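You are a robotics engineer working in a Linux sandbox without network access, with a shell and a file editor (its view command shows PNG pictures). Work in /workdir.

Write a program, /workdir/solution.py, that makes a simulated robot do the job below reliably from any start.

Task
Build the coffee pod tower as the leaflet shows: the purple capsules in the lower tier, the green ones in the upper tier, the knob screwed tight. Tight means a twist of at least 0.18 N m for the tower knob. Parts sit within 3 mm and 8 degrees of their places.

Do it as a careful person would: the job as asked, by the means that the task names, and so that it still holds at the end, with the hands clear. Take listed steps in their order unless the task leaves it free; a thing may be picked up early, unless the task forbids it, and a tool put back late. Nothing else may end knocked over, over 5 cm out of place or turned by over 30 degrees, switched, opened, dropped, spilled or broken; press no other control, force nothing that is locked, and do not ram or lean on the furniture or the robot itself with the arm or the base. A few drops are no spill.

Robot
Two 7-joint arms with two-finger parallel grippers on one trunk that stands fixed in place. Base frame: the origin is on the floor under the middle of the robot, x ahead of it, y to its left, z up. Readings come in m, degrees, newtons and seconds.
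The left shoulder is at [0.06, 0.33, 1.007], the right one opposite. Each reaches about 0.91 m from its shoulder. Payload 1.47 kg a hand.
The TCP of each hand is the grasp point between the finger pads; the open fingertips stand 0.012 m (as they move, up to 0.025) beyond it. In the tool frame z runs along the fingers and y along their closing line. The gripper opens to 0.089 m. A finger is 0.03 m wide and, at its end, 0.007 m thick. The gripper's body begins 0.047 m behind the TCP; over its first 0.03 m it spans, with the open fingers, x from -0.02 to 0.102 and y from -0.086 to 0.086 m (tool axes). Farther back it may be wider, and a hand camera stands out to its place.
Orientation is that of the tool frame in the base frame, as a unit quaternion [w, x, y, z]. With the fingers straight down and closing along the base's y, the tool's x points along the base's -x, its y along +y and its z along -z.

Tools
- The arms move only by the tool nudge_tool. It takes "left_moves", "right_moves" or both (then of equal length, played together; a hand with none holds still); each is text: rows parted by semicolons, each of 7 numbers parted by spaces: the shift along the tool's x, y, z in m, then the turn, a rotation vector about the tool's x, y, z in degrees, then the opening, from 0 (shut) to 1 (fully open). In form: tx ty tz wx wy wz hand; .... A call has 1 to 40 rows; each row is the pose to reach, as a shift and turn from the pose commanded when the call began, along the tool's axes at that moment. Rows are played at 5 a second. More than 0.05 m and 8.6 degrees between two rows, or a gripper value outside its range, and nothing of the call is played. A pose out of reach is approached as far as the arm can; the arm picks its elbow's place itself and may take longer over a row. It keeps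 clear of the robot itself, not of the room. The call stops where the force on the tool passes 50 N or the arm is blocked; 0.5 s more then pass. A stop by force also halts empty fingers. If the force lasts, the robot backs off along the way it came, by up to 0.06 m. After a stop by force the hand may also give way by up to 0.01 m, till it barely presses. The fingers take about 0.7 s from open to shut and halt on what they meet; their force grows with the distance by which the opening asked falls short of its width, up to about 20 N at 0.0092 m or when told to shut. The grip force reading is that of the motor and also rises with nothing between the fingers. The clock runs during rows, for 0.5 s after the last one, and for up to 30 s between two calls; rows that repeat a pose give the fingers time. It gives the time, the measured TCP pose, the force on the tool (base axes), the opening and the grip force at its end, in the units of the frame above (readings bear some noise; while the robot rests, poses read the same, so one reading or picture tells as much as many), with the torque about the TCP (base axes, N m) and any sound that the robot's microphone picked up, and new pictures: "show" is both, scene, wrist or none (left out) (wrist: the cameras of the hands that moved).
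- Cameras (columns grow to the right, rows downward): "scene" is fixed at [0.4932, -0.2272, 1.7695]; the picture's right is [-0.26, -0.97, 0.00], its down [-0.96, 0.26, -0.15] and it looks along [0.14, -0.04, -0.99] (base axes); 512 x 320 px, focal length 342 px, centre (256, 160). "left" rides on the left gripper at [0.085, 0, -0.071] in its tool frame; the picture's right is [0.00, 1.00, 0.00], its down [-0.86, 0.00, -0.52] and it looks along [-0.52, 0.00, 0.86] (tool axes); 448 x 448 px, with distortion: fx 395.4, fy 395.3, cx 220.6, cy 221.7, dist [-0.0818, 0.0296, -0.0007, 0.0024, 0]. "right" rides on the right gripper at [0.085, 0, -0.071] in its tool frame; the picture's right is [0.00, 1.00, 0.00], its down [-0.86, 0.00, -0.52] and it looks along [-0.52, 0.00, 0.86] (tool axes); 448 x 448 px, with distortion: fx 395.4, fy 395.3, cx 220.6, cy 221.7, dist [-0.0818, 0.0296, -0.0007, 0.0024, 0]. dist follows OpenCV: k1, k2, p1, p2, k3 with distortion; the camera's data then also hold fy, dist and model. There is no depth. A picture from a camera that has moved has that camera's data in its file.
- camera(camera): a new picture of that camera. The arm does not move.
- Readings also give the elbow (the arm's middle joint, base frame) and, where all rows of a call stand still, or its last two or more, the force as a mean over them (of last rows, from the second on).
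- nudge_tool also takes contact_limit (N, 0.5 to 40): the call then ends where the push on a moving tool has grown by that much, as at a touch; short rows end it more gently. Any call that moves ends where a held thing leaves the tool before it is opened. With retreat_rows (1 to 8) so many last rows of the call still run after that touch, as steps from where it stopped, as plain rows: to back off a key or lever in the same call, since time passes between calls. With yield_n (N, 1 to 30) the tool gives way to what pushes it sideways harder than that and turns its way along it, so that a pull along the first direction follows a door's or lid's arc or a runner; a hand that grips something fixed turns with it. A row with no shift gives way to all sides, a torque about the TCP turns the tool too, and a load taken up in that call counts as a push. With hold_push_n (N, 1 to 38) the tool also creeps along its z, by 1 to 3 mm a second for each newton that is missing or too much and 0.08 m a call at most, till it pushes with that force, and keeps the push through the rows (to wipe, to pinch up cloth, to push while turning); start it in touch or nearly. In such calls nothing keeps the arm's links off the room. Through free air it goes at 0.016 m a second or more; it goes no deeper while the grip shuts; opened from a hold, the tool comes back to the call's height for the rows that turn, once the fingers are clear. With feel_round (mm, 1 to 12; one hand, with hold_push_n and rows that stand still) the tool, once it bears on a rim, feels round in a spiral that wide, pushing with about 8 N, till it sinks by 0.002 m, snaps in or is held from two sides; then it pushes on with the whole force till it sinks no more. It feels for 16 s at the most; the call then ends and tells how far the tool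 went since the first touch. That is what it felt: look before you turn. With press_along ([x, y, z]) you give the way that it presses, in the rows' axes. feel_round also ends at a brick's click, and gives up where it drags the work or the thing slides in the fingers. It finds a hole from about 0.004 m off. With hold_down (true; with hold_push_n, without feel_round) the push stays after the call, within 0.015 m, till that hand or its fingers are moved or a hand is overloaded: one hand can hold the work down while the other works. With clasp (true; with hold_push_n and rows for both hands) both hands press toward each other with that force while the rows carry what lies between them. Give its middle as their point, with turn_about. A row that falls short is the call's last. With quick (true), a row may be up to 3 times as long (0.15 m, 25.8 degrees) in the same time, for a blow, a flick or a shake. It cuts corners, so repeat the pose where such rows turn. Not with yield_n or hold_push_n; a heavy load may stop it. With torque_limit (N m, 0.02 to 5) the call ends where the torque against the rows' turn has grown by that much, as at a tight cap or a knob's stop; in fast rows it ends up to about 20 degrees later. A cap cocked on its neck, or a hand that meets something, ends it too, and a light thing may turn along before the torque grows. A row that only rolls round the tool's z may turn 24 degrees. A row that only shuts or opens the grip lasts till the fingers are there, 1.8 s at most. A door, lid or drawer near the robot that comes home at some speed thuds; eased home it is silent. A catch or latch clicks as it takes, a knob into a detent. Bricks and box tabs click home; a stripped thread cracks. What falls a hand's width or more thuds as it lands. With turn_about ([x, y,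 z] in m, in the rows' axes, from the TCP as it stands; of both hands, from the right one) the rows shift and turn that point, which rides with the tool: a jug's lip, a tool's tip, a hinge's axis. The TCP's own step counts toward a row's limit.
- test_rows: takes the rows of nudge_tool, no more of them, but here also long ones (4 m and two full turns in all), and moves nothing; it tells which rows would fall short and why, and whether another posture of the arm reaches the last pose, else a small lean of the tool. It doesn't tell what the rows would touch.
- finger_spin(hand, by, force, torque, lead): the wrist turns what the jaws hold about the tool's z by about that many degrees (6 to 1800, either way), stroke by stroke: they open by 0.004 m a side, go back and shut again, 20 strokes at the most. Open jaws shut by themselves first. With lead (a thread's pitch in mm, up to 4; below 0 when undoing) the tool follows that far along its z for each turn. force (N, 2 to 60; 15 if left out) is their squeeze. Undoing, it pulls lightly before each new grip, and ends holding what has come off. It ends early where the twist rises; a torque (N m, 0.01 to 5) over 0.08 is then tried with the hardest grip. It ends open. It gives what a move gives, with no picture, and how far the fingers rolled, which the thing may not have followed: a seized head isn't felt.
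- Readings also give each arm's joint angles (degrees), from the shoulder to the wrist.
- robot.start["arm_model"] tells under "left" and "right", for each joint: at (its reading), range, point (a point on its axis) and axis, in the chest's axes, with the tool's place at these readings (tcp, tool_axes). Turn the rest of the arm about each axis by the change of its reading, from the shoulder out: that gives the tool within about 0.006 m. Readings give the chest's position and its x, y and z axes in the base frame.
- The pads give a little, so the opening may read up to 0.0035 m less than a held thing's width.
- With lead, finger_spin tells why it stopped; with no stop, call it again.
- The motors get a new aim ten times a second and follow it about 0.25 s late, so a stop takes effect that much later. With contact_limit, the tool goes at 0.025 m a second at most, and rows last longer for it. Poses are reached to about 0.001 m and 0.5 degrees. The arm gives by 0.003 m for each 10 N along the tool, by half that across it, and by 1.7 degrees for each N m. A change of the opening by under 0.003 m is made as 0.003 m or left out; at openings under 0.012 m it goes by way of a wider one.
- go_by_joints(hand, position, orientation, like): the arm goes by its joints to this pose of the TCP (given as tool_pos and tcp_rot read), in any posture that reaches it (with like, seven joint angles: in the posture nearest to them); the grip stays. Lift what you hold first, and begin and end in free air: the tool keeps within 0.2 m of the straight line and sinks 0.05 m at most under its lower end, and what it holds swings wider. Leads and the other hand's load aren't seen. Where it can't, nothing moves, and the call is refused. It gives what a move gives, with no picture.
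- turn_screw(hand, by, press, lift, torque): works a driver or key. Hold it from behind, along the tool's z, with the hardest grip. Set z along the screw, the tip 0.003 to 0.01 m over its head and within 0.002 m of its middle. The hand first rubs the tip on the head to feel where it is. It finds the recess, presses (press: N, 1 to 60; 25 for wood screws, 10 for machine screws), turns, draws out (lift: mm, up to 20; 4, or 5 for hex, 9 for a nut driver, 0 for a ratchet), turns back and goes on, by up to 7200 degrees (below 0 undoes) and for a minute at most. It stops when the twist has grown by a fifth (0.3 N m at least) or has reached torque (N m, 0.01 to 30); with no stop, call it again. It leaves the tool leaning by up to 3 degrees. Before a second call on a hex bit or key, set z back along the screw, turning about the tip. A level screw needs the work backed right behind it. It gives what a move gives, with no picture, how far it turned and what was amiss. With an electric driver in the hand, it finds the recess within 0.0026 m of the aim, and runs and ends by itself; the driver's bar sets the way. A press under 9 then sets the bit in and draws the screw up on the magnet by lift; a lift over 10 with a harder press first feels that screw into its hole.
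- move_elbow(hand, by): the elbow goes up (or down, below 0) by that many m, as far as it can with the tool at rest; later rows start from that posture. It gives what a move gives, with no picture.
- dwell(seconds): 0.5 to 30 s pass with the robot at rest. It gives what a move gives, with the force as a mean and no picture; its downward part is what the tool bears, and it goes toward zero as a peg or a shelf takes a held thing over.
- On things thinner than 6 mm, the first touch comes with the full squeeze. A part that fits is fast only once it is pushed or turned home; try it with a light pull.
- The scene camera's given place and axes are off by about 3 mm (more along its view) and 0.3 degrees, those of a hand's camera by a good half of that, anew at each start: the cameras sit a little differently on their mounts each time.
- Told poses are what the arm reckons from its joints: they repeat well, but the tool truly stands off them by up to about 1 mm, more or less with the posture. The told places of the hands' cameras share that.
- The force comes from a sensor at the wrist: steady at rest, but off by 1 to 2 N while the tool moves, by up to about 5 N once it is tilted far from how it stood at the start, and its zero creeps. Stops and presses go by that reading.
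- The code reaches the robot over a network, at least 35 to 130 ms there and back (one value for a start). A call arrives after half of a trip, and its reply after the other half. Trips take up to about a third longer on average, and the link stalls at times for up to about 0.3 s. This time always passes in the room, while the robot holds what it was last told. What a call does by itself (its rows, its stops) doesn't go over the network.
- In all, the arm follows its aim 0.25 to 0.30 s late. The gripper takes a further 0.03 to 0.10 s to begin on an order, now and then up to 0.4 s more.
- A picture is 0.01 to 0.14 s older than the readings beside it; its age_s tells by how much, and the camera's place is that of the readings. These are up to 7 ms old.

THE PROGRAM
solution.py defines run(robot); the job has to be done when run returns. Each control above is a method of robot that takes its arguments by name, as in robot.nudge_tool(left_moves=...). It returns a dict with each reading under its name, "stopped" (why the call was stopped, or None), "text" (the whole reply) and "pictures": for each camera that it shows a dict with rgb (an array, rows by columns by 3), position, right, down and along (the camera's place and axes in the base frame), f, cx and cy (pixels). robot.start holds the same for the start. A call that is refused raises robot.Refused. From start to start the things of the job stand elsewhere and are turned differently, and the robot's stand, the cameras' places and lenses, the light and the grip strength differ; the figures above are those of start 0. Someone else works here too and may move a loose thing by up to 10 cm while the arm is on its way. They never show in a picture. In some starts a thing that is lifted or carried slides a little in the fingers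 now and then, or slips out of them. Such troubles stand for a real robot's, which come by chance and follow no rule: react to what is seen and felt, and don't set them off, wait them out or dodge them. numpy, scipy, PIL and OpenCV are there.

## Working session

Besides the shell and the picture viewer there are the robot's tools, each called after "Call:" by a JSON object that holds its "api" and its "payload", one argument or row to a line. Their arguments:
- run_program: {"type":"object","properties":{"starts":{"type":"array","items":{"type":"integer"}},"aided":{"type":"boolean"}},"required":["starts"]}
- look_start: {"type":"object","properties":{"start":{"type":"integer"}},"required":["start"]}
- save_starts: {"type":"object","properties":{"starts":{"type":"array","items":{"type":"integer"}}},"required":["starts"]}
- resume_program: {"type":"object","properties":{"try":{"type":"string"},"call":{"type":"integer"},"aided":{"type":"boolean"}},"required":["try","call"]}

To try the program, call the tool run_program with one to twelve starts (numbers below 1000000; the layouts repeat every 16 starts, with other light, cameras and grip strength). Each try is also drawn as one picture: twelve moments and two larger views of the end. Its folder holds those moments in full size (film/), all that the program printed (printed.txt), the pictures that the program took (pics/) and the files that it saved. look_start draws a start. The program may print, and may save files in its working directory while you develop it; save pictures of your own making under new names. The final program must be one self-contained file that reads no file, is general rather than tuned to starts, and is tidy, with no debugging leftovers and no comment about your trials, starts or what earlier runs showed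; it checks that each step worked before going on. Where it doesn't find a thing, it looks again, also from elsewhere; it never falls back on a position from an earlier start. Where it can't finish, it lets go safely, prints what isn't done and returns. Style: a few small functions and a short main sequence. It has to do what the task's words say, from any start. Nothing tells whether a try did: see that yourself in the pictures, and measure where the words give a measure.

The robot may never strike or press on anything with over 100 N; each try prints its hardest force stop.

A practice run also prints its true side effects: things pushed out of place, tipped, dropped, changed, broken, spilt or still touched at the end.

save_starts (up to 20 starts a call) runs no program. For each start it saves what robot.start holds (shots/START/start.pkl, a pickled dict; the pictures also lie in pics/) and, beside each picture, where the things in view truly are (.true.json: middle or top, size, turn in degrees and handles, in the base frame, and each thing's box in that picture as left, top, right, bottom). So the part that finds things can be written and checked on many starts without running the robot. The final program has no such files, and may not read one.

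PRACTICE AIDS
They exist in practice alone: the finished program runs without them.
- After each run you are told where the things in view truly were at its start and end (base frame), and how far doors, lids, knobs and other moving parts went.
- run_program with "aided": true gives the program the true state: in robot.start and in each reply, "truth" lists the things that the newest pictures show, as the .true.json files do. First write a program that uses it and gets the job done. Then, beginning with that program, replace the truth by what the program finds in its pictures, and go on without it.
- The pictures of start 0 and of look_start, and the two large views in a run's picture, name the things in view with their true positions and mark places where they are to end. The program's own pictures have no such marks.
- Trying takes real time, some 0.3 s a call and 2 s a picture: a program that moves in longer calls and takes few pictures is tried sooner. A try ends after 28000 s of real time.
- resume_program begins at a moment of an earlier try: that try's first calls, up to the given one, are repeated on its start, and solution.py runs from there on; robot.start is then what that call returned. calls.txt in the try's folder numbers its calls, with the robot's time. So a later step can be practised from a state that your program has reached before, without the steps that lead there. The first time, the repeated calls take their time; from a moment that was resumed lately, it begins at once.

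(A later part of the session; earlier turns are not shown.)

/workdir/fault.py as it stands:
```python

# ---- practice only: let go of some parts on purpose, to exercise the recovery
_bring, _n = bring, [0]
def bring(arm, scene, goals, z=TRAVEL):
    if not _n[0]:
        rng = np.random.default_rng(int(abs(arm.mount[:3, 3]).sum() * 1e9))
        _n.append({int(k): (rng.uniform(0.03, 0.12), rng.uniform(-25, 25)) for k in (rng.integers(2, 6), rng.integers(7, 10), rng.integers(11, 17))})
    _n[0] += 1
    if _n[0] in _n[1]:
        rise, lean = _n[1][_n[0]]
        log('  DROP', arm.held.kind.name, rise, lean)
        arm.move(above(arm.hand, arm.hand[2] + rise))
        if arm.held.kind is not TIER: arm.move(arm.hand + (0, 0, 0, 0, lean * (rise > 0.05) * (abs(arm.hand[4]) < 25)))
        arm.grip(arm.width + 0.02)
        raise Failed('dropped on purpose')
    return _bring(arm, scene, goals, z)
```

```bash
cd /workdir && cat build.sh && ./build.sh final && wc -l solution.py && grep -n "log(" solution.py | head; awk 'length>130' solution.py | wc -l; python3 -m py_compile solution.py && echo ok
```

```text
#!/bin/bash
cd /workdir
case "$1" in
  final) cat src/[a-y]_*.py | grep -v '^ *log(' > solution.py;;
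  resume) cat src/[a-y]_*.py resume.py src/z_dev.py > solution.py;;
  fault) cat src/[a-y]_*.py fault.py src/z_dev.py > solution.py;;
  *) cat src/[a-y]_*.py src/z_dev.py > solution.py;;
esac
python3 -c "import ast;ast.parse(open('solution.py').read())"
1248 solution.py
275:        red, green, blue = np.log(self.rgb + 25).transpose(2, 0, 1)
0
ok
```

```bash
cd /workdir && sed -n 1,420p solution.py
```

```text
"""Builds the coffee pod tower. Lengths are in metres, angles in degrees.

A hand pose is (x, y, z, yaw, lean): yaw is the side to which its camera stands out, and lean
swings the fingers from straight down toward that side. A part's pose is a 4 x 4 matrix whose
origin is the middle of the face that the part stands on.
"""
from copy import copy
from dataclasses import dataclass, replace
from itertools import product

import cv2
import numpy as np
from scipy import ndimage
from scipy.spatial.transform import Rotation

TABLE = 0.74
TRAVEL = 0.94
REACH = 0.68  # how far from its shoulder a hand still hangs plumb over the tower
FULL_OPENING = 0.089
SWING = 38
UP = np.array([0.0, 0.0, 1.0])
RISE = np.array([0.0, 0.0, 1.0, 0.0, 0.0])


class Failed(Exception):
    """A step did not work."""


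# ---------------------------------------------------------------- geometry

def rotation(vector):
    vector = np.radians(vector)
    return Rotation.from_rotvec(vector.reshape(-1, 3)).as_matrix().reshape(*vector.shape, 3)


def rotation_vector(matrix):
    vector = Rotation.from_matrix(matrix.reshape(-1, 3, 3)).as_rotvec(degrees=True)
    return vector.reshape(matrix.shape[:-1])


def frame(position=(0, 0, 0), turn=(0, 0, 0)):
    position, turn = np.broadcast_arrays(position, turn)
    pose = np.zeros((*position.shape[:-1], 4, 4))
    pose[..., :3, :3], pose[..., :3, 3], pose[..., 3, 3] = rotation(turn), position, 1
    return pose


def moved(pose, points):
    return points @ np.swapaxes(pose[..., :3, :3], -1, -2) + pose[..., None, :3, 3]


def tool_frame(hand):
    hand = np.asarray(hand, float)
    return (frame(hand[..., :3], hand[..., 3:4] * UP) @ frame(turn=(180, 0, 0))
            @ frame(turn=hand[..., 4:5] * (0, 1, 0)))


def hand_pose(tool, near_yaw):
    yaw = near_yaw + wrap(heading(tool[..., :3, 1]) + 90 - near_yaw)
    lean = np.where(abs(tool[..., 2, 1]) < 0.15, np.degrees(np.arctan2(tool[..., 2, 0], -tool[..., 2, 2])), 180)
    return np.concatenate([tool[..., :3, 3], np.stack([yaw, lean], -1)], -1)


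def changes(x=0, y=0, z=0, pitch=0, yaw=0):
    """Frames for all combinations of these shifts and turns."""
    grid = np.array(list(product(*map(np.atleast_1d, (x, y, z, 0, pitch, yaw)))), float)
    return frame(grid[:, :3], grid[:, 3:])


def unit(vector):
    return vector / (np.linalg.norm(vector, axis=-1, keepdims=True) + 1e-12)


def heading(vector):
    return np.degrees(np.arctan2(vector[..., 1], vector[..., 0]))


def wrap(angle, period=360):
    return (angle + period / 2) % period - period / 2


def distance(a, b):
    return np.linalg.norm(a[..., :2, 3] - b[..., :2, 3], axis=-1)


def steps(start, corners, stride=0.04, turn=8.0):
    """Hand poses along straight lines through the corners."""
    path = []
    for end in corners:
        change = end - start
        count = max(np.linalg.norm(change[..., :3], axis=-1).max() / stride,
                    np.linalg.norm(change[..., 3:], axis=-1).max() / turn)
        if count > 1e-6:
            path += [start + change * k / np.ceil(count) for k in range(1, int(np.ceil(count)) + 1)]
        start = end
    return path


def fingertip(width):
    """How far the fingertips stand beyond the TCP."""
    return np.interp(width, (0.03, 0.05, 0.062, 0.089), (0.025, 0.023, 0.0207, 0.013))


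def hand_boxes(width):
    """The hand at an opening, as boxes in the tool's frame; the first six are its fingers."""
    gap, tip, knuckle = width * 500, fingertip(width) * 1000, 54 + width * 370
    fingers = [((-15, 15), (gap, gap + 7), (tip - 12, tip)), ((-15, 15), (gap, gap + 11), (tip - 30, tip - 12)),
               ((-15, 15), (gap, gap + 24), (tip - 60, tip - 30))]
    boxes = [(x, np.multiply(y, side), z) for x, y, z in fingers for side in (-1, 1)]
    boxes += [((-16, 16), (-knuckle, knuckle), (-80, -45)), ((-22, 22), (-52, 52), (-80, -45)),
              ((-38, 38), (-52, 52), (-180, -80)), ((-58, -34), (-18, 18), (-120, -80)),
              ((70, 112), (-17, 17), (-102, -61)), ((37, 75), (-10, 10), (-125, -90))]
    return [box("", *sides)[1] for sides in boxes]


def hand_points(width):
    """Points all over the hand's surface."""
    points = []
    for corners in hand_boxes(width):
        low, high = corners.min(axis=0), corners.max(axis=0)
        grid = np.stack(np.meshgrid(*map(np.linspace, low, high, ((high - low) / 0.009).astype(int) + 2)), -1)
        points.append(grid[((grid == low) | (grid == high)).any(axis=-1)])
    return np.vstack(points)

# ---------------------------------------------------------------- the things, as convex solids

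# The colour step from outside a solid to inside it; a step of zero stands for any change.
STEPS = {"dark": (-0.6, -0.6, -0.6), "light": (0.6, 0.6, 0.6), "rim": (-0.6, -0.6, -0.6),
         "body": (0, 0, 0), "face": (0, 0, 0), "hole": (0, 0, 0), "metal": (0, 0, 0)}


def lathe(tone, *rings, at=(0, 0), sides=32):
    """A solid from (half width, height) rings, in millimetres."""
    angles = (np.arange(sides) + 0.5) * 2 * np.pi / sides
    circle = np.c_[np.cos(angles), np.sin(angles)] * (np.sqrt(2) if sides == 4 else 1.003)
    return tone, np.vstack([np.c_[circle * radius + at, np.full(sides, z)] for radius, z in rings]) / 1000


def box(tone, x, y, z, turn=0):
    corners = np.stack(np.meshgrid(x, y, z), -1).reshape(-1, 3) / 1000
    return tone, corners @ rotation(turn * UP).T


CUPS = 52.7 * np.array([(1, 1), (-1, 1), (-1, -1), (1, -1)]) / np.sqrt(2)
CAPSULE = [lathe("face", (17.5, 0)), lathe("body", (17.5, 0), (22.2, 43)), lathe("face", (25, 45)),
           lathe("light", (21.6, 45)), lathe("dark", (20.2, 45))]


@dataclass(eq=False)
class Kind:
    name: str
    solids: list
    colour: str           # the layer of a picture in which it stands out ...
    pattern: list         # ... as these flat solids, each with its value
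    level: float          # ... at this height over the table
    turns: tuple = (0,)   # turns of the pattern to try
    guesses: tuple = (0,)  # further turns from which to fit the outline
    width: float = 0.0    # between the fingers
    hold: float = 0.0     # where on its axis they hold it
    lying: tuple = ()     # on its side: the height of its origin and the rise of its axis
    heart: float = 0.0    # where on its axis its colour is centred

    @property
    def height(self):
        return max(corners[:, 2].max() for _, corners in self.solids)

    @property
    def radius(self):
        return max(np.hypot(*corners.T[:2]).max() for _, corners in self.solids)

    @property
    def on_side(self):
        return frame((-self.heart, 0, self.lying[0]), (0, 90 - self.lying[1], 0))


BASE = Kind("base", [lathe("body", (58, 0), (58, 13.5)), lathe("face", (58, 13.5)),
                     *[lathe("metal", (5, low), (5, high), sides=4) for low, high in ((13.5, 44), (44, 76), (76, 104))],
                     lathe("light", (5, 104), (3.3, 106.3), sides=4),
                     lathe("metal", (4.1, 106.3), (4.1, 115.3), (3.2, 117.5)), lathe("light", (3.2, 117.5))],
            "red", [lathe(0, (68, 0)), lathe(1, (58, 0))], 0.014, (0,), (0,), 0.010, 0.092)
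POST = replace(BASE, solids=BASE.solids[2:])
TIER = Kind("tier", [*[box("dark", (-40, 40), (-6, 6), (0, 6), turn) for turn in (45, 135)],
                     *[lathe("dark", (23.6, 0), (24.2, 16), at=cup) for cup in CUPS],
                     *[lathe("rim", (21, 16), at=cup) for cup in CUPS],
                     lathe("dark", (11, 0), (11, 30)), lathe("face", (10.8, 30)), lathe("hole", (5.4, 30), sides=4)],
            "grey", [lathe(0, (80, 0)), lathe(-1, (14, 0)), *[lathe(-1, (23, 0), at=cup) for cup in CUPS]], 0.012,
            tuple(range(0, 90, 10)), (0,), 0.022, 0.027)
SPACER = Kind("spacer", [lathe("metal", (11, 0), (11, 32)), lathe("face", (11, 32)), lathe("hole", (5.5, 32), sides=4)],
              "blue", [lathe(0, (24, 0)), lathe(-1, (12, 0))], 0.022, (0,), (0, 30, 60), 0.022, 0.032, (0.011, 0), 0.016)
KNOB = Kind("knob", [lathe("metal", (8.3, 0), (8.3, 22.6)), lathe("body", (9.3, 22.6), (14.3, 27), (14.3, 39), (12, 43)),
                     lathe("face", (12, 43))],
            "brown", [lathe(0, (26, 0)), lathe(1, (13, 0))], 0.022, (0,), (0,), 0.030, 0.035, (0.015, 0), 0.030)
PURPLE, GREEN = (Kind(f"{colour} capsule", CAPSULE, colour, [lathe(0, (35, 0)), lathe(1, (25, 0))], 0.040,
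                      (0,), (0,), 0.050, 0.041, (0.0183, 9.5), 0.022) for colour in ("purple", "green"))
LEAFLET = Kind("leaflet", [("light", np.array([(z * 0.7 + back, y, z) for y in (-0.21, 0.21) for back in (0, 0.003)
                                               for z in (low, low + 0.0265)])) for low in np.arange(10) * 0.0265],
               "red", [box(0, (-12, 12), (-250, 250), 0), box(1, (0, 12), (-210, 210), 0)], 0.004, tuple(range(-30, 31, 2)))
FEEDER = Kind("label feeder", [box("dark", (-23, 95), (-60, 60), (0, 75)), box("light", (-47, 47), (-47, 47), (75,))],
              "red", [box(0, (-54, 102), (-66, 66), 0), box(-1, (-23, 95), (-60, 60), 0), box(1, (-47, 47), (-47, 47), 0)],
              0.075, tuple(range(0, 360, 10)), (0, 90, 180, 270))

# By its number in the order of building: each part, the part that it rests on (the base is 0), and where on that (mm).
PLAN = dict(enumerate([(TIER, 0, (0, 0, 14)), *[(PURPLE, 1, (*cup, 3)) for cup in CUPS], (SPACER, 1, (0, 0, 30)),
                       (TIER, 6, (0, 0, 32)), *[(GREEN, 7, (*cup, 3)) for cup in CUPS], (KNOB, 7, (0, 0, 38))], 1))
UPPER_TIER, LAST = 7, 12


@dataclass(eq=False)
class Thing:
    kind: Kind
    pose: np.ndarray
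    support: float = 0.0  # the share of its outline that the pictures bear out

    @property
    def solids(self):
        return [(tone, moved(self.pose, corners)) for tone, corners in self.kind.solids]

    @property
    def middle(self):
        return frame(self.pose[:3, 3] + self.pose[:3, 2] * self.kind.height / 2)

    @property
    def stands(self):
        return self.pose[2, 2] > 0.7

    @property
    def lies(self):
        return abs(self.pose[2, 2]) < 0.7


# ---------------------------------------------------------------- seeing

CELL = 0.002
MAP_CORNER, MAP_SHAPE = np.array([0.1, -0.8]), (550, 750)
MAP_PLACES = MAP_CORNER + np.stack(np.indices(MAP_SHAPE), -1) * CELL
NEAR, FAR = (10, 7, 5, 3, 3), (24, 24, 16, 16, 10, 7, 5, 3, 3)  # how many pixels off a fit looks for edges, round by round


def cells(points):
    """Places on the table map, as (column, row)."""
    return ((points[..., :2] - MAP_CORNER) / CELL)[..., ::-1]


def paint(canvas, pixels, value):
    hull = cv2.convexHull(np.round(pixels * 16).astype(np.int32))
    return cv2.fillConvexPoly(canvas, hull, float(value), shift=4)


class View:
    """A new picture from a hand's camera, freed of distortion."""

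    def __init__(self, arm):
        picture = arm.robot.camera(camera=arm.side)["pictures"][arm.side]
        self.arm, self.tool, self.gap = arm, arm.tool, arm.width / 2
        self.told = np.eye(4)
        self.told[:3] = np.array([picture[key] for key in ("right", "down", "along", "position")]).T
        self.lens = np.array([[picture["f"], 0, picture["cx"]], [0, picture["fy"], picture["cy"]], [0, 0, 1]])
        rgb = cv2.undistort(picture["rgb"].astype(np.float32), self.lens, np.array(picture["dist"]))
        self.rgb = cv2.GaussianBlur(rgb, (0, 0), 0.8)
        self.free = np.ones(rgb.shape[:2], np.uint8)
        for corners in hand_boxes(arm.width)[:6]:
            paint(self.free, self.project(moved(self.tool, corners)), 0)
        self.free = cv2.erode(self.free, np.ones((7, 7)), borderValue=0)
        self.hidden = []

    @property
    def camera(self):
        return self.told @ self.arm.mount

    def project(self, points, motion=np.eye(4), slip=np.eye(4)):
        pixels = moved(np.linalg.inv(self.camera @ slip) @ motion, points) @ self.lens.T
        return pixels[..., :2] / np.maximum(pixels[..., 2:], 0.01)

    def layer(self, colour):
        red, green, blue = np.log(self.rgb + 25).transpose(2, 0, 1)
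        if colour in ("red", "grey"):
            light = red if colour == "red" else green
            return light - np.median(light[self.free > 0])
        tints = {"purple": np.minimum(red, blue) - green, "green": green - np.maximum(red, blue),
                 "brown": np.minimum(red - green, (red - blue) / 2), "blue": (blue - red) / 2}
        return np.clip(tints[colour], 0, 0.25) * 3


def table_map(views, colour, level):
    """The mean of the views' layers, laid on a level plane; and where any of them shows it."""
    total, count = np.zeros((2, *MAP_SHAPE), np.float32)
    plane = np.array([[0, CELL, MAP_CORNER[0]], [CELL, 0, MAP_CORNER[1]], [0, 0, TABLE + level], [0, 0, 1]])
    for view in views:
        warp = view.lens @ (np.linalg.inv(view.camera) @ plane)[:3]
        seen = cv2.warpPerspective(np.dstack([view.layer(colour) * view.free, view.free]), warp, MAP_SHAPE[::-1],
                                   flags=cv2.INTER_LINEAR | cv2.WARP_INVERSE_MAP)
        total += seen[..., 0]
        count += seen[..., 1]
    return total / np.maximum(count, 1), count > 0


def back_to_front(view, things):
    """The solids of things with a common axis, in the order in which they hide each other."""
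    axis = things[0].pose[:3, 2]
    solids = sorted((solid for thing in things for solid in thing.solids), key=lambda s: round((s[1] @ axis).mean(), 6))
    return solids if (view.camera[:3, 3] - solids[-1][1][0]) @ axis > 0 else solids[::-1]


def outline(view, solids):
    """Points on the visible edges of the solids, with their normals in the picture and their colour steps."""
    edges, hulls = [], []
    for index, (tone, corners) in enumerate(solids + view.hidden):
        pixels = view.project(corners)
        first = cv2.convexHull(pixels.astype(np.float32), returnPoints=False)[:, 0]
        second = np.roll(first, -1)
        sides = pixels[second] - pixels[first]
        normals = unit(sides[:, ::-1] * (1, -1))
        hulls.append((index, tone, pixels[first], normals))
        if index < len(solids):
            ends = np.r_[0, np.cumsum(np.linalg.norm(sides, axis=1))]
            side, share = np.divmod(np.interp(np.arange(1, ends[-1], max(3, ends[-1] / 150)), ends, range(len(ends))), 1)
            side = side.astype(int)
            points = corners[first[side]] + (corners[second[side]] - corners[first[side]]) * share[:, None]
            edges.append((points, normals[side], np.full(len(side), index), np.full(len(side), tone, "U8")))
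    points, normals, owners, tones = map(np.concatenate, zip(*edges))
    pixels = view.project(points)
    inside = ((pixels > 6) & (pixels < np.array(view.free.shape[::-1]) - 7)).all(axis=1)
    between = abs(moved(np.linalg.inv(view.tool), points)[:, 1]) < view.gap + 0.002
    keep = inside & (between | (view.free[tuple((pixels * inside[:, None]).astype(int).T[::-1])] > 0))
    for index, tone, corners, outward in hulls:
        depth = (pixels @ outward.T - (corners * outward).sum(axis=1)).max(axis=1)
        keep &= (depth > 0.7) | (owners == index) | ((owners > index) & (tones != tone))
    return points[keep], normals[keep], np.array([STEPS[tone] for tone in tones[keep]]).reshape(-1, 3)


def find_edges(view, pixels, normals, steps, reach):
    """How far along each normal the picture has such an edge, and how strong that is."""
    offsets = np.arange(-reach - 1, reach + 1.1, 0.5)
    places = (pixels[:, None] + normals[:, None] * offsets[:, None]).astype(np.float32)
    profile = cv2.remap(view.rgb, places, None, cv2.INTER_LINEAR, borderMode=cv2.BORDER_REPLICATE)
    change, offsets = (profile[:, :-4] - profile[:, 4:]) / 2, offsets[2:-2]
    strength = np.where(steps.any(axis=1)[:, None], (change * steps[:, None]).sum(-1), np.linalg.norm(change, axis=-1))
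    peaks = (strength >= np.roll(strength, 1, 1)) & (strength >= np.roll(strength, -1, 1)) & (abs(offsets) < reach)
    best = (peaks * np.sqrt(np.maximum(strength, 0)) * (1 - 0.6 * (offsets / reach) ** 2)).argmax(axis=1)
    before, peak, after = (strength[np.arange(len(best)), (best + k) % len(offsets)] for k in (-1, 0, 1))
    shift = 0.25 * (after - before) / np.maximum(2 * peak - before - after, 1e-3)
    return offsets[best] + np.clip(shift, -0.25, 0.25), np.clip(peak / 3 - 0.5, 0, 1) * (best > 0)


def fit(views, things, pivot, spread, reaches=NEAR, mount_spread=(0,) * 6):
    """Shifts and turns the things together till their outlines lie on the pictures' edges.

    spread is the expected error along and about the pivot's axes. With mount_spread, the camera's
    place on its hand is corrected too.
    """
    spread, change = np.r_[spread, mount_spread], np.zeros(12)
    scenes = [(view, back_to_front(view, things)) for view in views]
    for reach in reaches:
        trials = (change + np.vstack([np.zeros(12), np.eye(12) / 100])) * spread
        nudges = frame(trials[:, 6:9], trials[:, 9:])
        motions = pivot @ frame(trials[:, :3], trials[:, 3:6]) @ np.linalg.inv(pivot)
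        found = [(np.zeros((1, 12)), [0], [0])]
        for view, solids in scenes:
            seen_as = view.camera @ np.linalg.inv(view.camera @ nudges[0]) @ motions[0]
            points, normals, steps = outline(view, [(tone, moved(seen_as, corners)) for tone, corners in solids])
            if len(points) > 10:
                pixels = view.project(moved(np.linalg.inv(seen_as), points), motions, nudges)
                found.append((((pixels[1:] - pixels[0]) * normals).sum(-1).T * 100,
                              *find_edges(view, pixels[0], normals, steps, reach)))
        slopes, misses, weights = map(np.concatenate, zip(*found))
        step = np.zeros(12)
        for _ in range(4):
            left = misses - slopes @ step
            weighted = slopes.T * weights / (1 + (3 * left / reach) ** 2) ** 2 * min(1, 100 / len(weights))
            step = np.linalg.solve(weighted @ slopes + np.eye(12), weighted @ misses - change)
        change += step
    change *= spread
    views[0].arm.mount = views[0].arm.mount @ frame(change[6:9], change[9:])
    motion = pivot @ frame(change[:3], change[3:6]) @ np.linalg.inv(pivot)
    support = (weights * np.exp(-(2 * left / reach) ** 2)).sum() / max(len(weights), 40)
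    return [Thing(thing.kind, motion @ thing.pose, support) for thing in things]


def search(views, things, pivot, starts, spread=(0.01, 0.01, 0, 0, 0, 20), enough=1.0, **options):
    """The best fit of the things, begun from each of these changes about the pivot till one is good enough."""
    fits = []
    for start in pivot @ starts:
        guess = [Thing(thing.kind, start @ np.linalg.inv(pivot) @ thing.pose) for thing in things]
        fits.append(fit(views, guess, start, spread, **options))
        if fits[-1][0].support > enough:
            break
    return max(fits, key=lambda fitted: fitted[0].support)


def candidates(views, kind, allowed=True):
    """The places, with a turn, where the table map looks most like the kind's pattern."""
    layer, seen = table_map(views, kind.colour, kind.level)
    layer += 0.04 * (-1.0) ** np.add.outer(*map(np.arange, MAP_SHAPE)).astype(np.float32)
    scores = []
    for turn in kind.turns:
        shapes = [(value, (corners @ rotation(turn * UP).T)[:, 1::-1] / CELL) for value, corners in kind.pattern]
        half = int(abs(shapes[0][1]).max()) + 1
        pattern, mask = np.zeros((2, 2 * half + 1, 2 * half + 1), np.float32)
        for value, pixels in shapes:
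            paint(pattern, pixels + half, value)
            paint(mask, pixels + half, 1)
        mask /= mask.sum()
        pattern = (pattern - (pattern * mask).sum()) * mask
        variance = cv2.filter2D(layer ** 2, -1, mask) - cv2.filter2D(layer, -1, mask) ** 2
        scores.append(cv2.filter2D(layer, -1, pattern) / np.sqrt(variance * (pattern ** 2 / (mask + 1e-9)).sum()) * seen)
    score = np.max(scores, axis=0) * allowed
    peaks = np.argwhere((score == ndimage.maximum_filter(score, 21)) & (score > 0.3))
    peaks = sorted(map(tuple, peaks), key=lambda peak: -score[peak])
    return [(score[peak], frame((*MAP_PLACES[peak], TABLE), UP * kind.turns[np.argmax([each[peak] for each in scores])]))
            for peak in peaks]


# ---------------------------------------------------------------- the arms

class Arm:
    def __init__(self, robot, side):
        self.robot, self.side = robot, side
        self.outward = 1 if side == "left" else -1
        self.model = {key: np.array(value) for key, value in robot.start["arm_model"][side].items()}
        self.chest = np.array(robot.start["chest position"])
```

```bash
cd /workdir && sed -n 420,830p solution.py
```

```text
        self.chest = np.array(robot.start["chest position"])
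        self.shoulder = self.chest + self.model["point"][0]
        self.mount = np.eye(4)  # the correction of the camera's told place
        self.held = None        # the part in the fingers, with its pose in the tool's frame
        self.grasp = None       # the hand pose in which it was taken
        self.read(robot.start)
        self.opening = self.width

    def read(self, reply):
        w, x, y, z = reply[f"{self.side}_tcp_rot"]
        self.tool = frame(reply[f"{self.side}_tool_pos"], Rotation.from_quat([x, y, z, w]).as_rotvec(degrees=True))
        self.width = reply[f"{self.side}_width"]
        self.push, self.twist = reply[f"{self.side}_wrist_force"][2], reply[f"{self.side}_ft_torque"][2]
        self.joints = np.array(reply[f"{self.side}_joint angles"])
        self.hand = hand_pose(self.tool, heading(self.tool[:3, 3] - self.shoulder) + self.outward * self.joints[6])
        return reply

    @property
    def grips(self):
        return self.width > self.opening + 0.002

    def call(self, control, **arguments):
        return self.read(getattr(self.robot, control)(**arguments))

    def nudge(self, rows, **options):
        """Plays shifts and turns in the tool's axes; tells why it was stopped, if it was."""
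        rows = np.c_[rows, np.full(len(rows), self.opening / FULL_OPENING)]
        text = "; ".join(" ".join(f"{value:.5f}" for value in row) for row in rows)
        return self.call("nudge_tool", **{f"{self.side}_moves": text}, **options)["stopped"]

    def play(self, path, **options):
        shifts = np.linalg.inv(self.tool) @ tool_frame(path)
        return self.nudge(np.c_[shifts[:, :3, 3], rotation_vector(shifts[:, :3, :3])], **options)

    def roll(self, turns, depth=0.0, **options):
        return self.nudge([(0, 0, depth, 0, 0, turn) for turn in turns], **options)

    def move(self, *corners, stride=0.04, **options):
        """Goes through free air, in stretches between which it keeps the elbow swung inward, or at least upright."""
        path = np.array(steps(self.hand, corners, stride) + [corners[-1]])
        while len(path):
            swing, _, drop = self.elbow(self.links(self.joints)[1])
            aim = SWING if swing > 0 else 0
            if abs(swing - aim) > 10 and abs(drop) > 0.01:
                self.call("move_elbow", hand=self.side, by=-float(drop))
            swings = self.elbow(self.links(self.predict(self.joints, path[:40]))[1])[0]
            fine = (abs(swings - aim) < 20) & (abs(path[:40, 3:] - self.hand[3:]).sum(axis=1) < 165)
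            count = max(int(np.cumprod(fine).sum()), min(2, len(path)))
            stopped = self.play(path[:count], **options)
            if stopped or np.linalg.norm((self.hand - path[count - 1]) / (0.008, 0.008, 0.008, 4, 4)) > 1:
                raise Failed(stopped or f"the {self.side} hand fell short of its pose")
            path = path[count:]

    def grip(self, opening):
        self.opening = np.clip(opening, 0, FULL_OPENING)
        self.roll([0])

    def links(self, joints):
        """The tool's frame, and a point on each joint's axis with that axis."""
        turned = frame(np.broadcast_to(self.chest, (*joints.shape[:-1], 3)))
        points, axes = [], []
        for k, (point, axis) in enumerate(zip(self.model["point"], self.model["axis"])):
            points.append(turned[..., :3, :3] @ point + turned[..., :3, 3])
            axes.append(turned[..., :3, :3] @ axis)
            turn = (joints[..., k:k + 1] - self.model["at"][k]) * axis
            turned = turned @ frame(point, turn) @ frame(-point)
        tool = turned @ frame(self.model["tcp"], rotation_vector(self.model["tool_axes"].T))
        return tool, np.stack(points, -2), np.stack(axes, -2)

    def elbow(self, points):
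        """The elbow's swing toward the robot's middle, its shift per radian, and how far it should drop."""
        shoulder, elbow, wrist = points[..., 0, :], points[..., 3, :], points[..., 4, :]
        axis = unit(wrist - shoulder)
        inward = unit(np.cross(axis, UP)) * self.outward
        upward = unit(UP - axis * axis[..., 2:])
        across, above = (((elbow - shoulder) * way).sum(-1) for way in (inward, upward))
        drop = upward[..., 2] * (above - np.hypot(across, above) * np.cos(np.radians(SWING * (across > 0))))
        return np.degrees(np.arctan2(across, above)), inward * above[..., None] - upward * across[..., None], drop

    def predict(self, joints, path, keep_swing=False):
        """The joint angles along a path: the arm makes the least joint motion that gets there."""
        history = []
        for hand in path:
            tool, points, axes = self.links(joints)
            goal = tool_frame(hand)
            turn = rotation_vector(goal[..., :3, :3] @ np.swapaxes(tool[..., :3, :3], -1, -2))
            error = np.concatenate([goal[..., :3, 3] - tool[..., :3, 3], np.radians(turn)], -1)
            effect = np.concatenate([np.cross(axes, tool[..., None, :3, 3] - points), axes], -1)
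            if keep_swing:
                swing, shift, _ = self.elbow(points)
                along = (np.cross(axes, points[..., 3:4, :] - points) * unit(shift)[..., None, :]).sum(-1)
                effect = np.concatenate([effect, (along * (np.arange(7) < 3))[..., None]], -1)
                missing = np.radians(SWING - swing) * np.linalg.norm(shift, axis=-1)
                error = np.concatenate([error, missing[..., None] / 2], -1)
            square = np.swapaxes(effect, -1, -2) @ effect + 1e-4 * np.eye(effect.shape[-1])
            joints = joints + np.degrees(effect @ np.linalg.solve(square, error[..., None]))[..., 0]
            history.append(joints)
        return np.array(history)


# ---------------------------------------------------------------- what stands where

YAWS = changes(yaw=range(0, 360, 10))


def heights(things):
    """The table map of how high the things reach."""
    field = np.full(MAP_SHAPE, TABLE, np.float32)
    for _, corners in sorted((solid for thing in things for solid in thing.solids), key=lambda s: s[1][:, 2].max()):
        paint(field, cells(corners), corners[:, 2].max())
    return field


def grown(field, margin):
    return cv2.dilate(field, cv2.getStructuringElement(cv2.MORPH_ELLIPSE, (2 * round(margin / CELL) + 1,) * 2))


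def look_up(field, points):
    column, row = np.moveaxis(np.round(cells(points)).astype(int), -1, 0)
    return field[row.clip(0, MAP_SHAPE[0] - 1), column.clip(0, MAP_SHAPE[1] - 1)]


def distances_from(point):
    return np.linalg.norm(MAP_PLACES - point[:2], axis=-1)


def best_place(merit):
    return MAP_PLACES[np.unravel_index(merit.argmax(), MAP_SHAPE)]


def settle(views, kind, place, reaches=NEAR):
    """The thing that the views show near a place: standing if it may be, else on its side or its head."""
    thing, = search(views, [Thing(kind, place)], place, changes(yaw=kind.guesses), reaches=reaches)
    if kind.lying and thing.support < 0.7:
        for rest, starts in (kind.on_side, YAWS[::3]), (frame(UP * kind.height, (0, 180, 0)), YAWS[:1]):
            fallen, = search(views, [Thing(kind, place @ rest)], place, starts, reaches=reaches)
            if fallen.support > thing.support + (0.05 if kind is KNOB else 0.15):
                thing = fallen
    return thing


def find(views, kind, count, allowed):
    """The things of a kind that the views bear out best, within the allowed part of the table map."""
    found = [(likeness, settle(views, kind, place)) for likeness, place in candidates(views, kind, allowed)[:count + 3]]
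    found.sort(key=lambda each: -each[0] - each[1].support)
    return [thing for likeness, thing in found[:count] if likeness > 0.45 and thing.support > 0.3]


def find_table(views):
    """The x of the table's front edge, and the y of its right edge, which lies along a wall."""
    layer = table_map(views, "blue", 0)[0]
    (right, near), (left, far) = cells(np.array([(0.5, -0.35), (0.8, 0.1)])).astype(int)
    profiles = np.median(layer[:near, right:left], axis=1), np.median(layer[near:far, :right], axis=0)
    return MAP_CORNER + [CELL * (ndimage.gaussian_filter1d(profile, 3, order=1).argmax() + 1) for profile in profiles]


class Scene:
    """What the robot knows of the table."""

    def __init__(self):
        self.front, self.wall = 0.3, -0.45  # cautious guesses till the table has been seen
        self.fixtures, self.loose = [], []
        self.tower = {}  # the base and the parts that are in their places, by their numbers
        self.area = np.zeros(MAP_SHAPE, np.uint8)

    @property
    def things(self):
        return [*self.fixtures, *self.loose, *self.tower.values()]

    @property
    def missing(self):
        return [number for number in PLAN if number not in self.tower]

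    @property
    def vacant(self):
        on_table = (MAP_PLACES > (self.front - 0.01, self.wall - 0.01)).all(axis=-1)
        return on_table & (grown(heights(self.things), 0.008) < TABLE + 0.001)

    def heights(self, without=None):
        field = heights([thing for thing in self.things if thing is not without])
        field[:, :round((self.wall - MAP_CORNER[1]) / CELL)] = 2.0
        return field

    def take_stock(self, views):
        """Finds the leaflet, the label feeder and the parts that are not accounted for."""
        self.fixtures = []
        for view in views:
            view.hidden = [solid for thing in self.things for solid in thing.solids]
        for kind in (LEAFLET, FEEDER):
            self.fixtures += find(views, kind, 1, self.vacant)
        for kind in (TIER, PURPLE, GREEN, KNOB, SPACER):
            wanted = sum(step[0] is kind for step in PLAN.values()) - sum(thing.kind is kind for thing in self.things)
            if wanted > 0:
                self.loose += find(views, kind, wanted, self.vacant)
        if not self.area.any():
            paint(self.area, cells(np.array([thing.pose[:3, 3] for thing in (self.tower[0], *self.loose)])), 1)

    def seats(self, number):
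        """The poses that a part may take on the tower."""
        kind, carrier, place = PLAN[number]
        seat = self.tower[carrier].pose @ frame(np.array(place) / 1000)
        if kind in (TIER, SPACER):
            seat[:3, :3] = self.tower[0].pose[:3, :3]
            return seat @ YAWS[::9]
        return seat @ YAWS

    def finished(self):
        """The scene as it will be when the tower is complete."""
        future = copy(self)
        for number in self.missing:
            future.tower = {**future.tower, number: Thing(PLAN[number][0], future.seats(number)[0])}
        return future

    def room(self, part):
        """The table map of how far off the nearest other thing is; a part that can roll keeps twice as far from the edge."""
        to_edge = (MAP_PLACES[..., 0] - self.front) / (2 if part.kind.lying else 1)
        return np.minimum(ndimage.distance_transform_edt(self.heights(part) < TABLE + 0.001) * CELL, to_edge)

    def site(self, arm):
        """A shift that takes the base to a better place if the tower would lack room or be out of reach, else None."""
        base = self.tower[0]
        spare = np.minimum(self.room(base) - TIER.radius, REACH - distances_from(arm.shoulder))
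        spare = np.minimum(spare, MAP_PLACES[..., 1] - self.wall - 0.18)
        if look_up(spare, base.pose[:3, 3]) > 0.001:
            return None
        place = best_place(np.minimum(spare, 0.02) - distances_from(base.pose[:3, 3]) / 5)
        return frame([(*place - base.pose[:2, 3], 0)])

    def ways_out(self, part):
        """The short shifts that take a part into most room."""
        shifts = YAWS[::2, :3, 0] * 0.06
        room = look_up(self.room(part), part.middle[:3, 3] + shifts * np.reshape((0.25, 0.5, 1), (3, 1, 1)))
        return frame(shifts[np.argsort(room.clip(0).prod(axis=0))[-3:]])

    def free_spots(self, part, arms):
        """A few roomy places between the parts, easy for these arms to reach."""
        merit = np.minimum(self.room(part), ndimage.distance_transform_edt(self.area) * CELL + 0.05) * self.area
        for arm in arms:
            merit *= abs(distances_from(arm.shoulder) - 0.52) < 0.14
        spots = []
        while len(spots) < 4 and merit.max() > part.kind.radius + 0.008:
            spots.append(best_place(merit))
            merit *= distances_from(spots[-1]) > 0.04
        return np.c_[np.reshape(spots, (-1, 2)), np.full(len(spots), TABLE)]


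# ---------------------------------------------------------------- choosing how to hold things

CLEARANCE = 0.014

# Ways to take a part, as lists of the hand's turn from the part's heading, its lean and its shift toward that turn.
FROM_ABOVE = list(product(range(0, 360, 10), range(-20, 41, 10), [0]))
PLUMB = list(product(range(0, 360, 10), [0], [0]))
SQUARE = list(product(range(0, 360, 90), range(-20, 51, 10), [0]))
TIPPING = [*product([0], (-35, -30), [0]), *product([180], (45, 50, 55, 60, 65), [0])]
FLIPPING = list(product(range(0, 360, 30), (-35, 60, 65), [0]))
ACROSS = list(product((0, 180), range(-30, 51, 10), [0]))
ENDWISE = list(product((75, 90, 105, 255, 270, 285), range(-30, 51, 10), (-0.006, 0, 0.006)))
PINCHING = list(product(range(0, 360, 20), (-30, 0, 20, 35, 50, 60), (-0.01, 0, 0.01)))


def above(hand, z=TRAVEL):
    return hand + RISE * (z - hand[..., 2:3])


def route(arm, scene, goal):
    """The corners of a way to above the goal; the hand turns only where it has room to."""
    def roomy(hand):
        away = hand[..., :2] - arm.shoulder[:2]
        place = arm.shoulder[:2] + unit(away) * np.linalg.norm(away, axis=-1, keepdims=True).clip(0.40, 0.64)
        place = np.maximum(place, (0, scene.wall + 0.20))
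        ahead = heading(place - arm.shoulder[:2])[..., None]
        yaw, lean = hand[..., 3:4].clip(ahead - 140, ahead + 140), hand[..., 4:].clip(-15, 15)
        return np.concatenate([place, hand[..., 2:3], yaw, lean], -1)

    start = above(arm.hand, max(arm.hand[2], TRAVEL))
    return [start, roomy(start), roomy(goal), goal]


def ramp(arm, scene, corners, z):
    """The way along the corners as a slope to the height z, raised where the hand or the part in it needs that."""
    path = np.array([corners[0], *steps(corners[0], corners[1:], 0.035, 7.5), corners[-1]])
    points = moved(tool_frame(path), np.vstack([hand_points(arm.width), *(solid for _, solid in arm.held.solids)]))
    field = np.maximum(grown(heights(scene.things), 0.025), heights(scene.loose).max())
    needed = path[:, 2] - (points[..., 2] - look_up(field, points) - 0.02).min(axis=1).clip(0)
    needed = np.maximum.accumulate(np.r_[arm.hand[2], needed, needed[-1]])[2:]
    path[:, 2] = np.maximum(needed, np.linspace(needed[0], z, len(path)))
    return path


def travel(arm, scene, goal):
    """Goes to over the goal. A part that can roll is not carried higher than it must be, lest it fall far."""
    corners = route(arm, scene, above(goal, max(goal[2], TRAVEL)))
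    corners = corners[::3] if (abs(goal - arm.hand)[3:] < 12).all() else corners
    arm.move(*(ramp(arm, scene, corners, goal[2]) if arm.held and arm.held.kind.lying else corners))


def rate_room(hands, width, field):
    """How far the hand stays from everything: 0 where it touches, 1 where it has ample room."""
    points = moved(tool_frame(hands), hand_points(width))
    guards = [grown(field + (field > TABLE + 0.001) * margin / 2, margin) for margin in (0.002, 0.004, 0.008, 0.012, 0.02)]
    return (points[..., 2:] > look_up(np.dstack(guards), points) + 0.001).all(axis=1).mean(axis=1)


def rate_posture(arm, scene, hands, field):
    """How far the arm stays from its limits and from the room on its way to the hand poses, from 0 to 1."""
    joints, slack, guard = np.broadcast_to(arm.joints, (len(hands), 7)), [], grown(field, 0.08)
    start, (low, high) = np.broadcast_to(arm.hand, hands.shape), arm.model["range"].T
    for goal in (*route(arm, scene, above(hands))[2:], hands):
        joints, start = arm.predict(joints, steps(start, [goal], 0.08, 20) + [goal] * 2, True)[-1], goal
        tool, links, _ = arm.links(joints)
        elbow, wrist = links[:, 3], links[:, 4]
        slack += [2 - np.linalg.norm(tool[:, :3, 3] - goal[:, :3], axis=-1) / 0.002,
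                  (np.minimum(joints - low, high - joints).min(axis=-1) - 12) / 25,
                  (joints[:, 3] - 35) / 20, (155 - joints[:, 3]) / 10, (joints[:, 5] - 22) / 20,
                  (elbow[:, 1] - scene.wall - 0.12) / 0.04, (wrist[:, 1] - scene.wall - 0.11) / 0.04,
                  (wrist[:, 2] - look_up(guard, wrist) - 0.08) / 0.03]
    return np.min(slack, axis=0).clip(0, 1)


def rate(arm, scene, hands, width, part=None):
    """The merit of hand poses for taking a part of that width or setting it down; 0 rules a pose out."""
    _, first, same = np.unique(np.round(hands.reshape(-1, 5) / (0.002, 0.002, 0.002, 5, 5)), True, True, axis=0)
    unlike, field = hands.reshape(-1, 5)[first], scene.heights(without=part)
    merit = 1.0 * (abs(unlike[:, 4]) < 66)
    if merit.any():
        merit[merit > 0] = rate_room(unlike[merit > 0], width + CLEARANCE, field)
    if merit.any():
        merit[merit > 0] = np.minimum(merit[merit > 0], rate_posture(arm, scene, unlike[merit > 0], field))
    return merit[same].reshape(hands.shape[:-1])


def hands_for(arm, tools):
    """The hand poses of tool frames, raised where the fingers would touch the table."""
    lowest = moved(tools, hand_boxes(0)[0])[..., 2:].min(axis=-2)
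    return hand_pose(tools, heading(tools[..., :3, 3] - arm.shoulder)) + RISE * np.maximum(TABLE + 0.003 - lowest, 0)


def span(part, way):
    """How wide the part is between the fingers, at the most."""
    if way is PINCHING:
        return 0.92 * np.hypot(part.kind.height, part.kind.width)
    return part.kind.height if way is ENDWISE else part.kind.width


def grasps(arm, part, way):
    """The hand poses that have the part between the fingers."""
    centre = part.middle[:3, 3] if way in (ENDWISE, PINCHING) else moved(part.pose, UP * part.kind.hold)[0]
    turns, leans, shifts = np.array(way).T
    yaws = heading(part.pose[:3, 2 if part.lies else 0]) + turns
    centres = centre + rotation(yaws[:, None] * UP)[..., 0] * shifts[:, None]
    return hands_for(arm, tool_frame(np.c_[centres, yaws, leans]) @ frame(UP * (0.010 - fingertip(span(part, way)))))


def choose_grasp(arm, scene, part, way, goals):
    """The best hand pose for taking the part to one of the goals, or None."""
    hands, (turns, leans, shifts) = grasps(arm, part, way), np.array(way).T
    merit = rate(arm, scene, hands, span(part, way), part)
    effort = abs(leans) / 150 + abs(hands[:, 3] - arm.hand[3]) / 1500
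    effort += abs(shifts) * 20 + part.lies * abs(wrap(turns, 90)) / 80
    hands, effort, merit = hands[merit > 0], effort[merit > 0, None], merit[merit > 0, None]
    if not len(hands):
        return None
    ends = hands_for(arm, goals @ np.linalg.inv(part.pose) @ tool_frame(hands)[:, None])
    end_merit = rate(arm, scene, ends, span(part, way), part)
    score = np.minimum(merit, end_merit) + (merit + end_merit) / 10 - effort - abs(ends[..., 3] - hands[:, 3:4]) / 1500
    return hands[np.where(end_merit > 0, score, -9).max(axis=1).argmax()] if end_merit.any() else None


def choose_goal(arm, scene, goals):
    """The index of the goal to which the held part is best brought."""
    hands = hands_for(arm, goals @ np.linalg.inv(arm.held.pose))
    merit = rate(arm, scene, hands, arm.width)
    if not merit.any():
        raise Failed(f"the hand has no room to set the {arm.held.kind.name} down")
    return np.where(merit > 0, merit - abs(hands[:, 3] - arm.hand[3]) / 1000, -9).argmax()


def free_goals(arms, scene, part, rest):
    """Poses like rest, turned all ways, at free spots within the arms' reach."""
    spots = scene.free_spots(part, arms)
    if not len(spots):
        raise Failed(f"there is no free place for the {part.kind.name}")
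    return (frame(spots)[:, None] @ YAWS[::2] @ frame((*-rest[:2, 3], -TABLE)) @ rest).reshape(-1, 4, 4)


def easy_goals(arms, scene, part, rest, way):
    """The free goals from which the first arm can well take the part that way."""
    goals = free_goals(arms, scene, part, rest)
    hands = np.array([grasps(arms[0], Thing(part.kind, goal), way) for goal in goals])
    merit = rate(arms[0], scene.finished(), hands, part.kind.width, part).max(axis=1)
    return goals[merit >= 0.7 * merit.max()]


# ---------------------------------------------------------------- looking

VIEWPOINTS = np.array([(0.42, -0.25, 1.1, -70, 40), (0.58, -0.25, 1.1, -40, 45), (0.62, -0.15, 1.1, 0, 40),
                       (0.58, 0.02, 1.1, 20, 35), (0.42, 0.02, 1.1, 30, 31), (0.42, -0.18, 1.1, 0, 31)])
ELSEWHERE = np.array([(0, 0, 0, 0, 0), (-0.02, 0.02, 0.03, -10, 4), (-0.02, 0, 0.04, 8, 2)])
MOUNT_SPREAD = (0.002, 0.002, 0.002, 0.2, 0.2, 0.2)
NUDGED = changes((0, -0.016, 0.016), (0, -0.016, 0.016), yaw=(0, 18, -18, 36, -36))
PUSHED = np.r_[NUDGED, changes(np.arange(-6, 7) * 0.017, np.arange(-6, 7) * 0.017)]


def look_from(arm, scene, hands):
    arm.opening = FULL_OPENING
    travel(arm, scene, above(hands[0], max(hands[0, 2], TRAVEL)))
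    views = []
    for hand in hands:
        arm.move(hand)
        views.append(View(arm))
```

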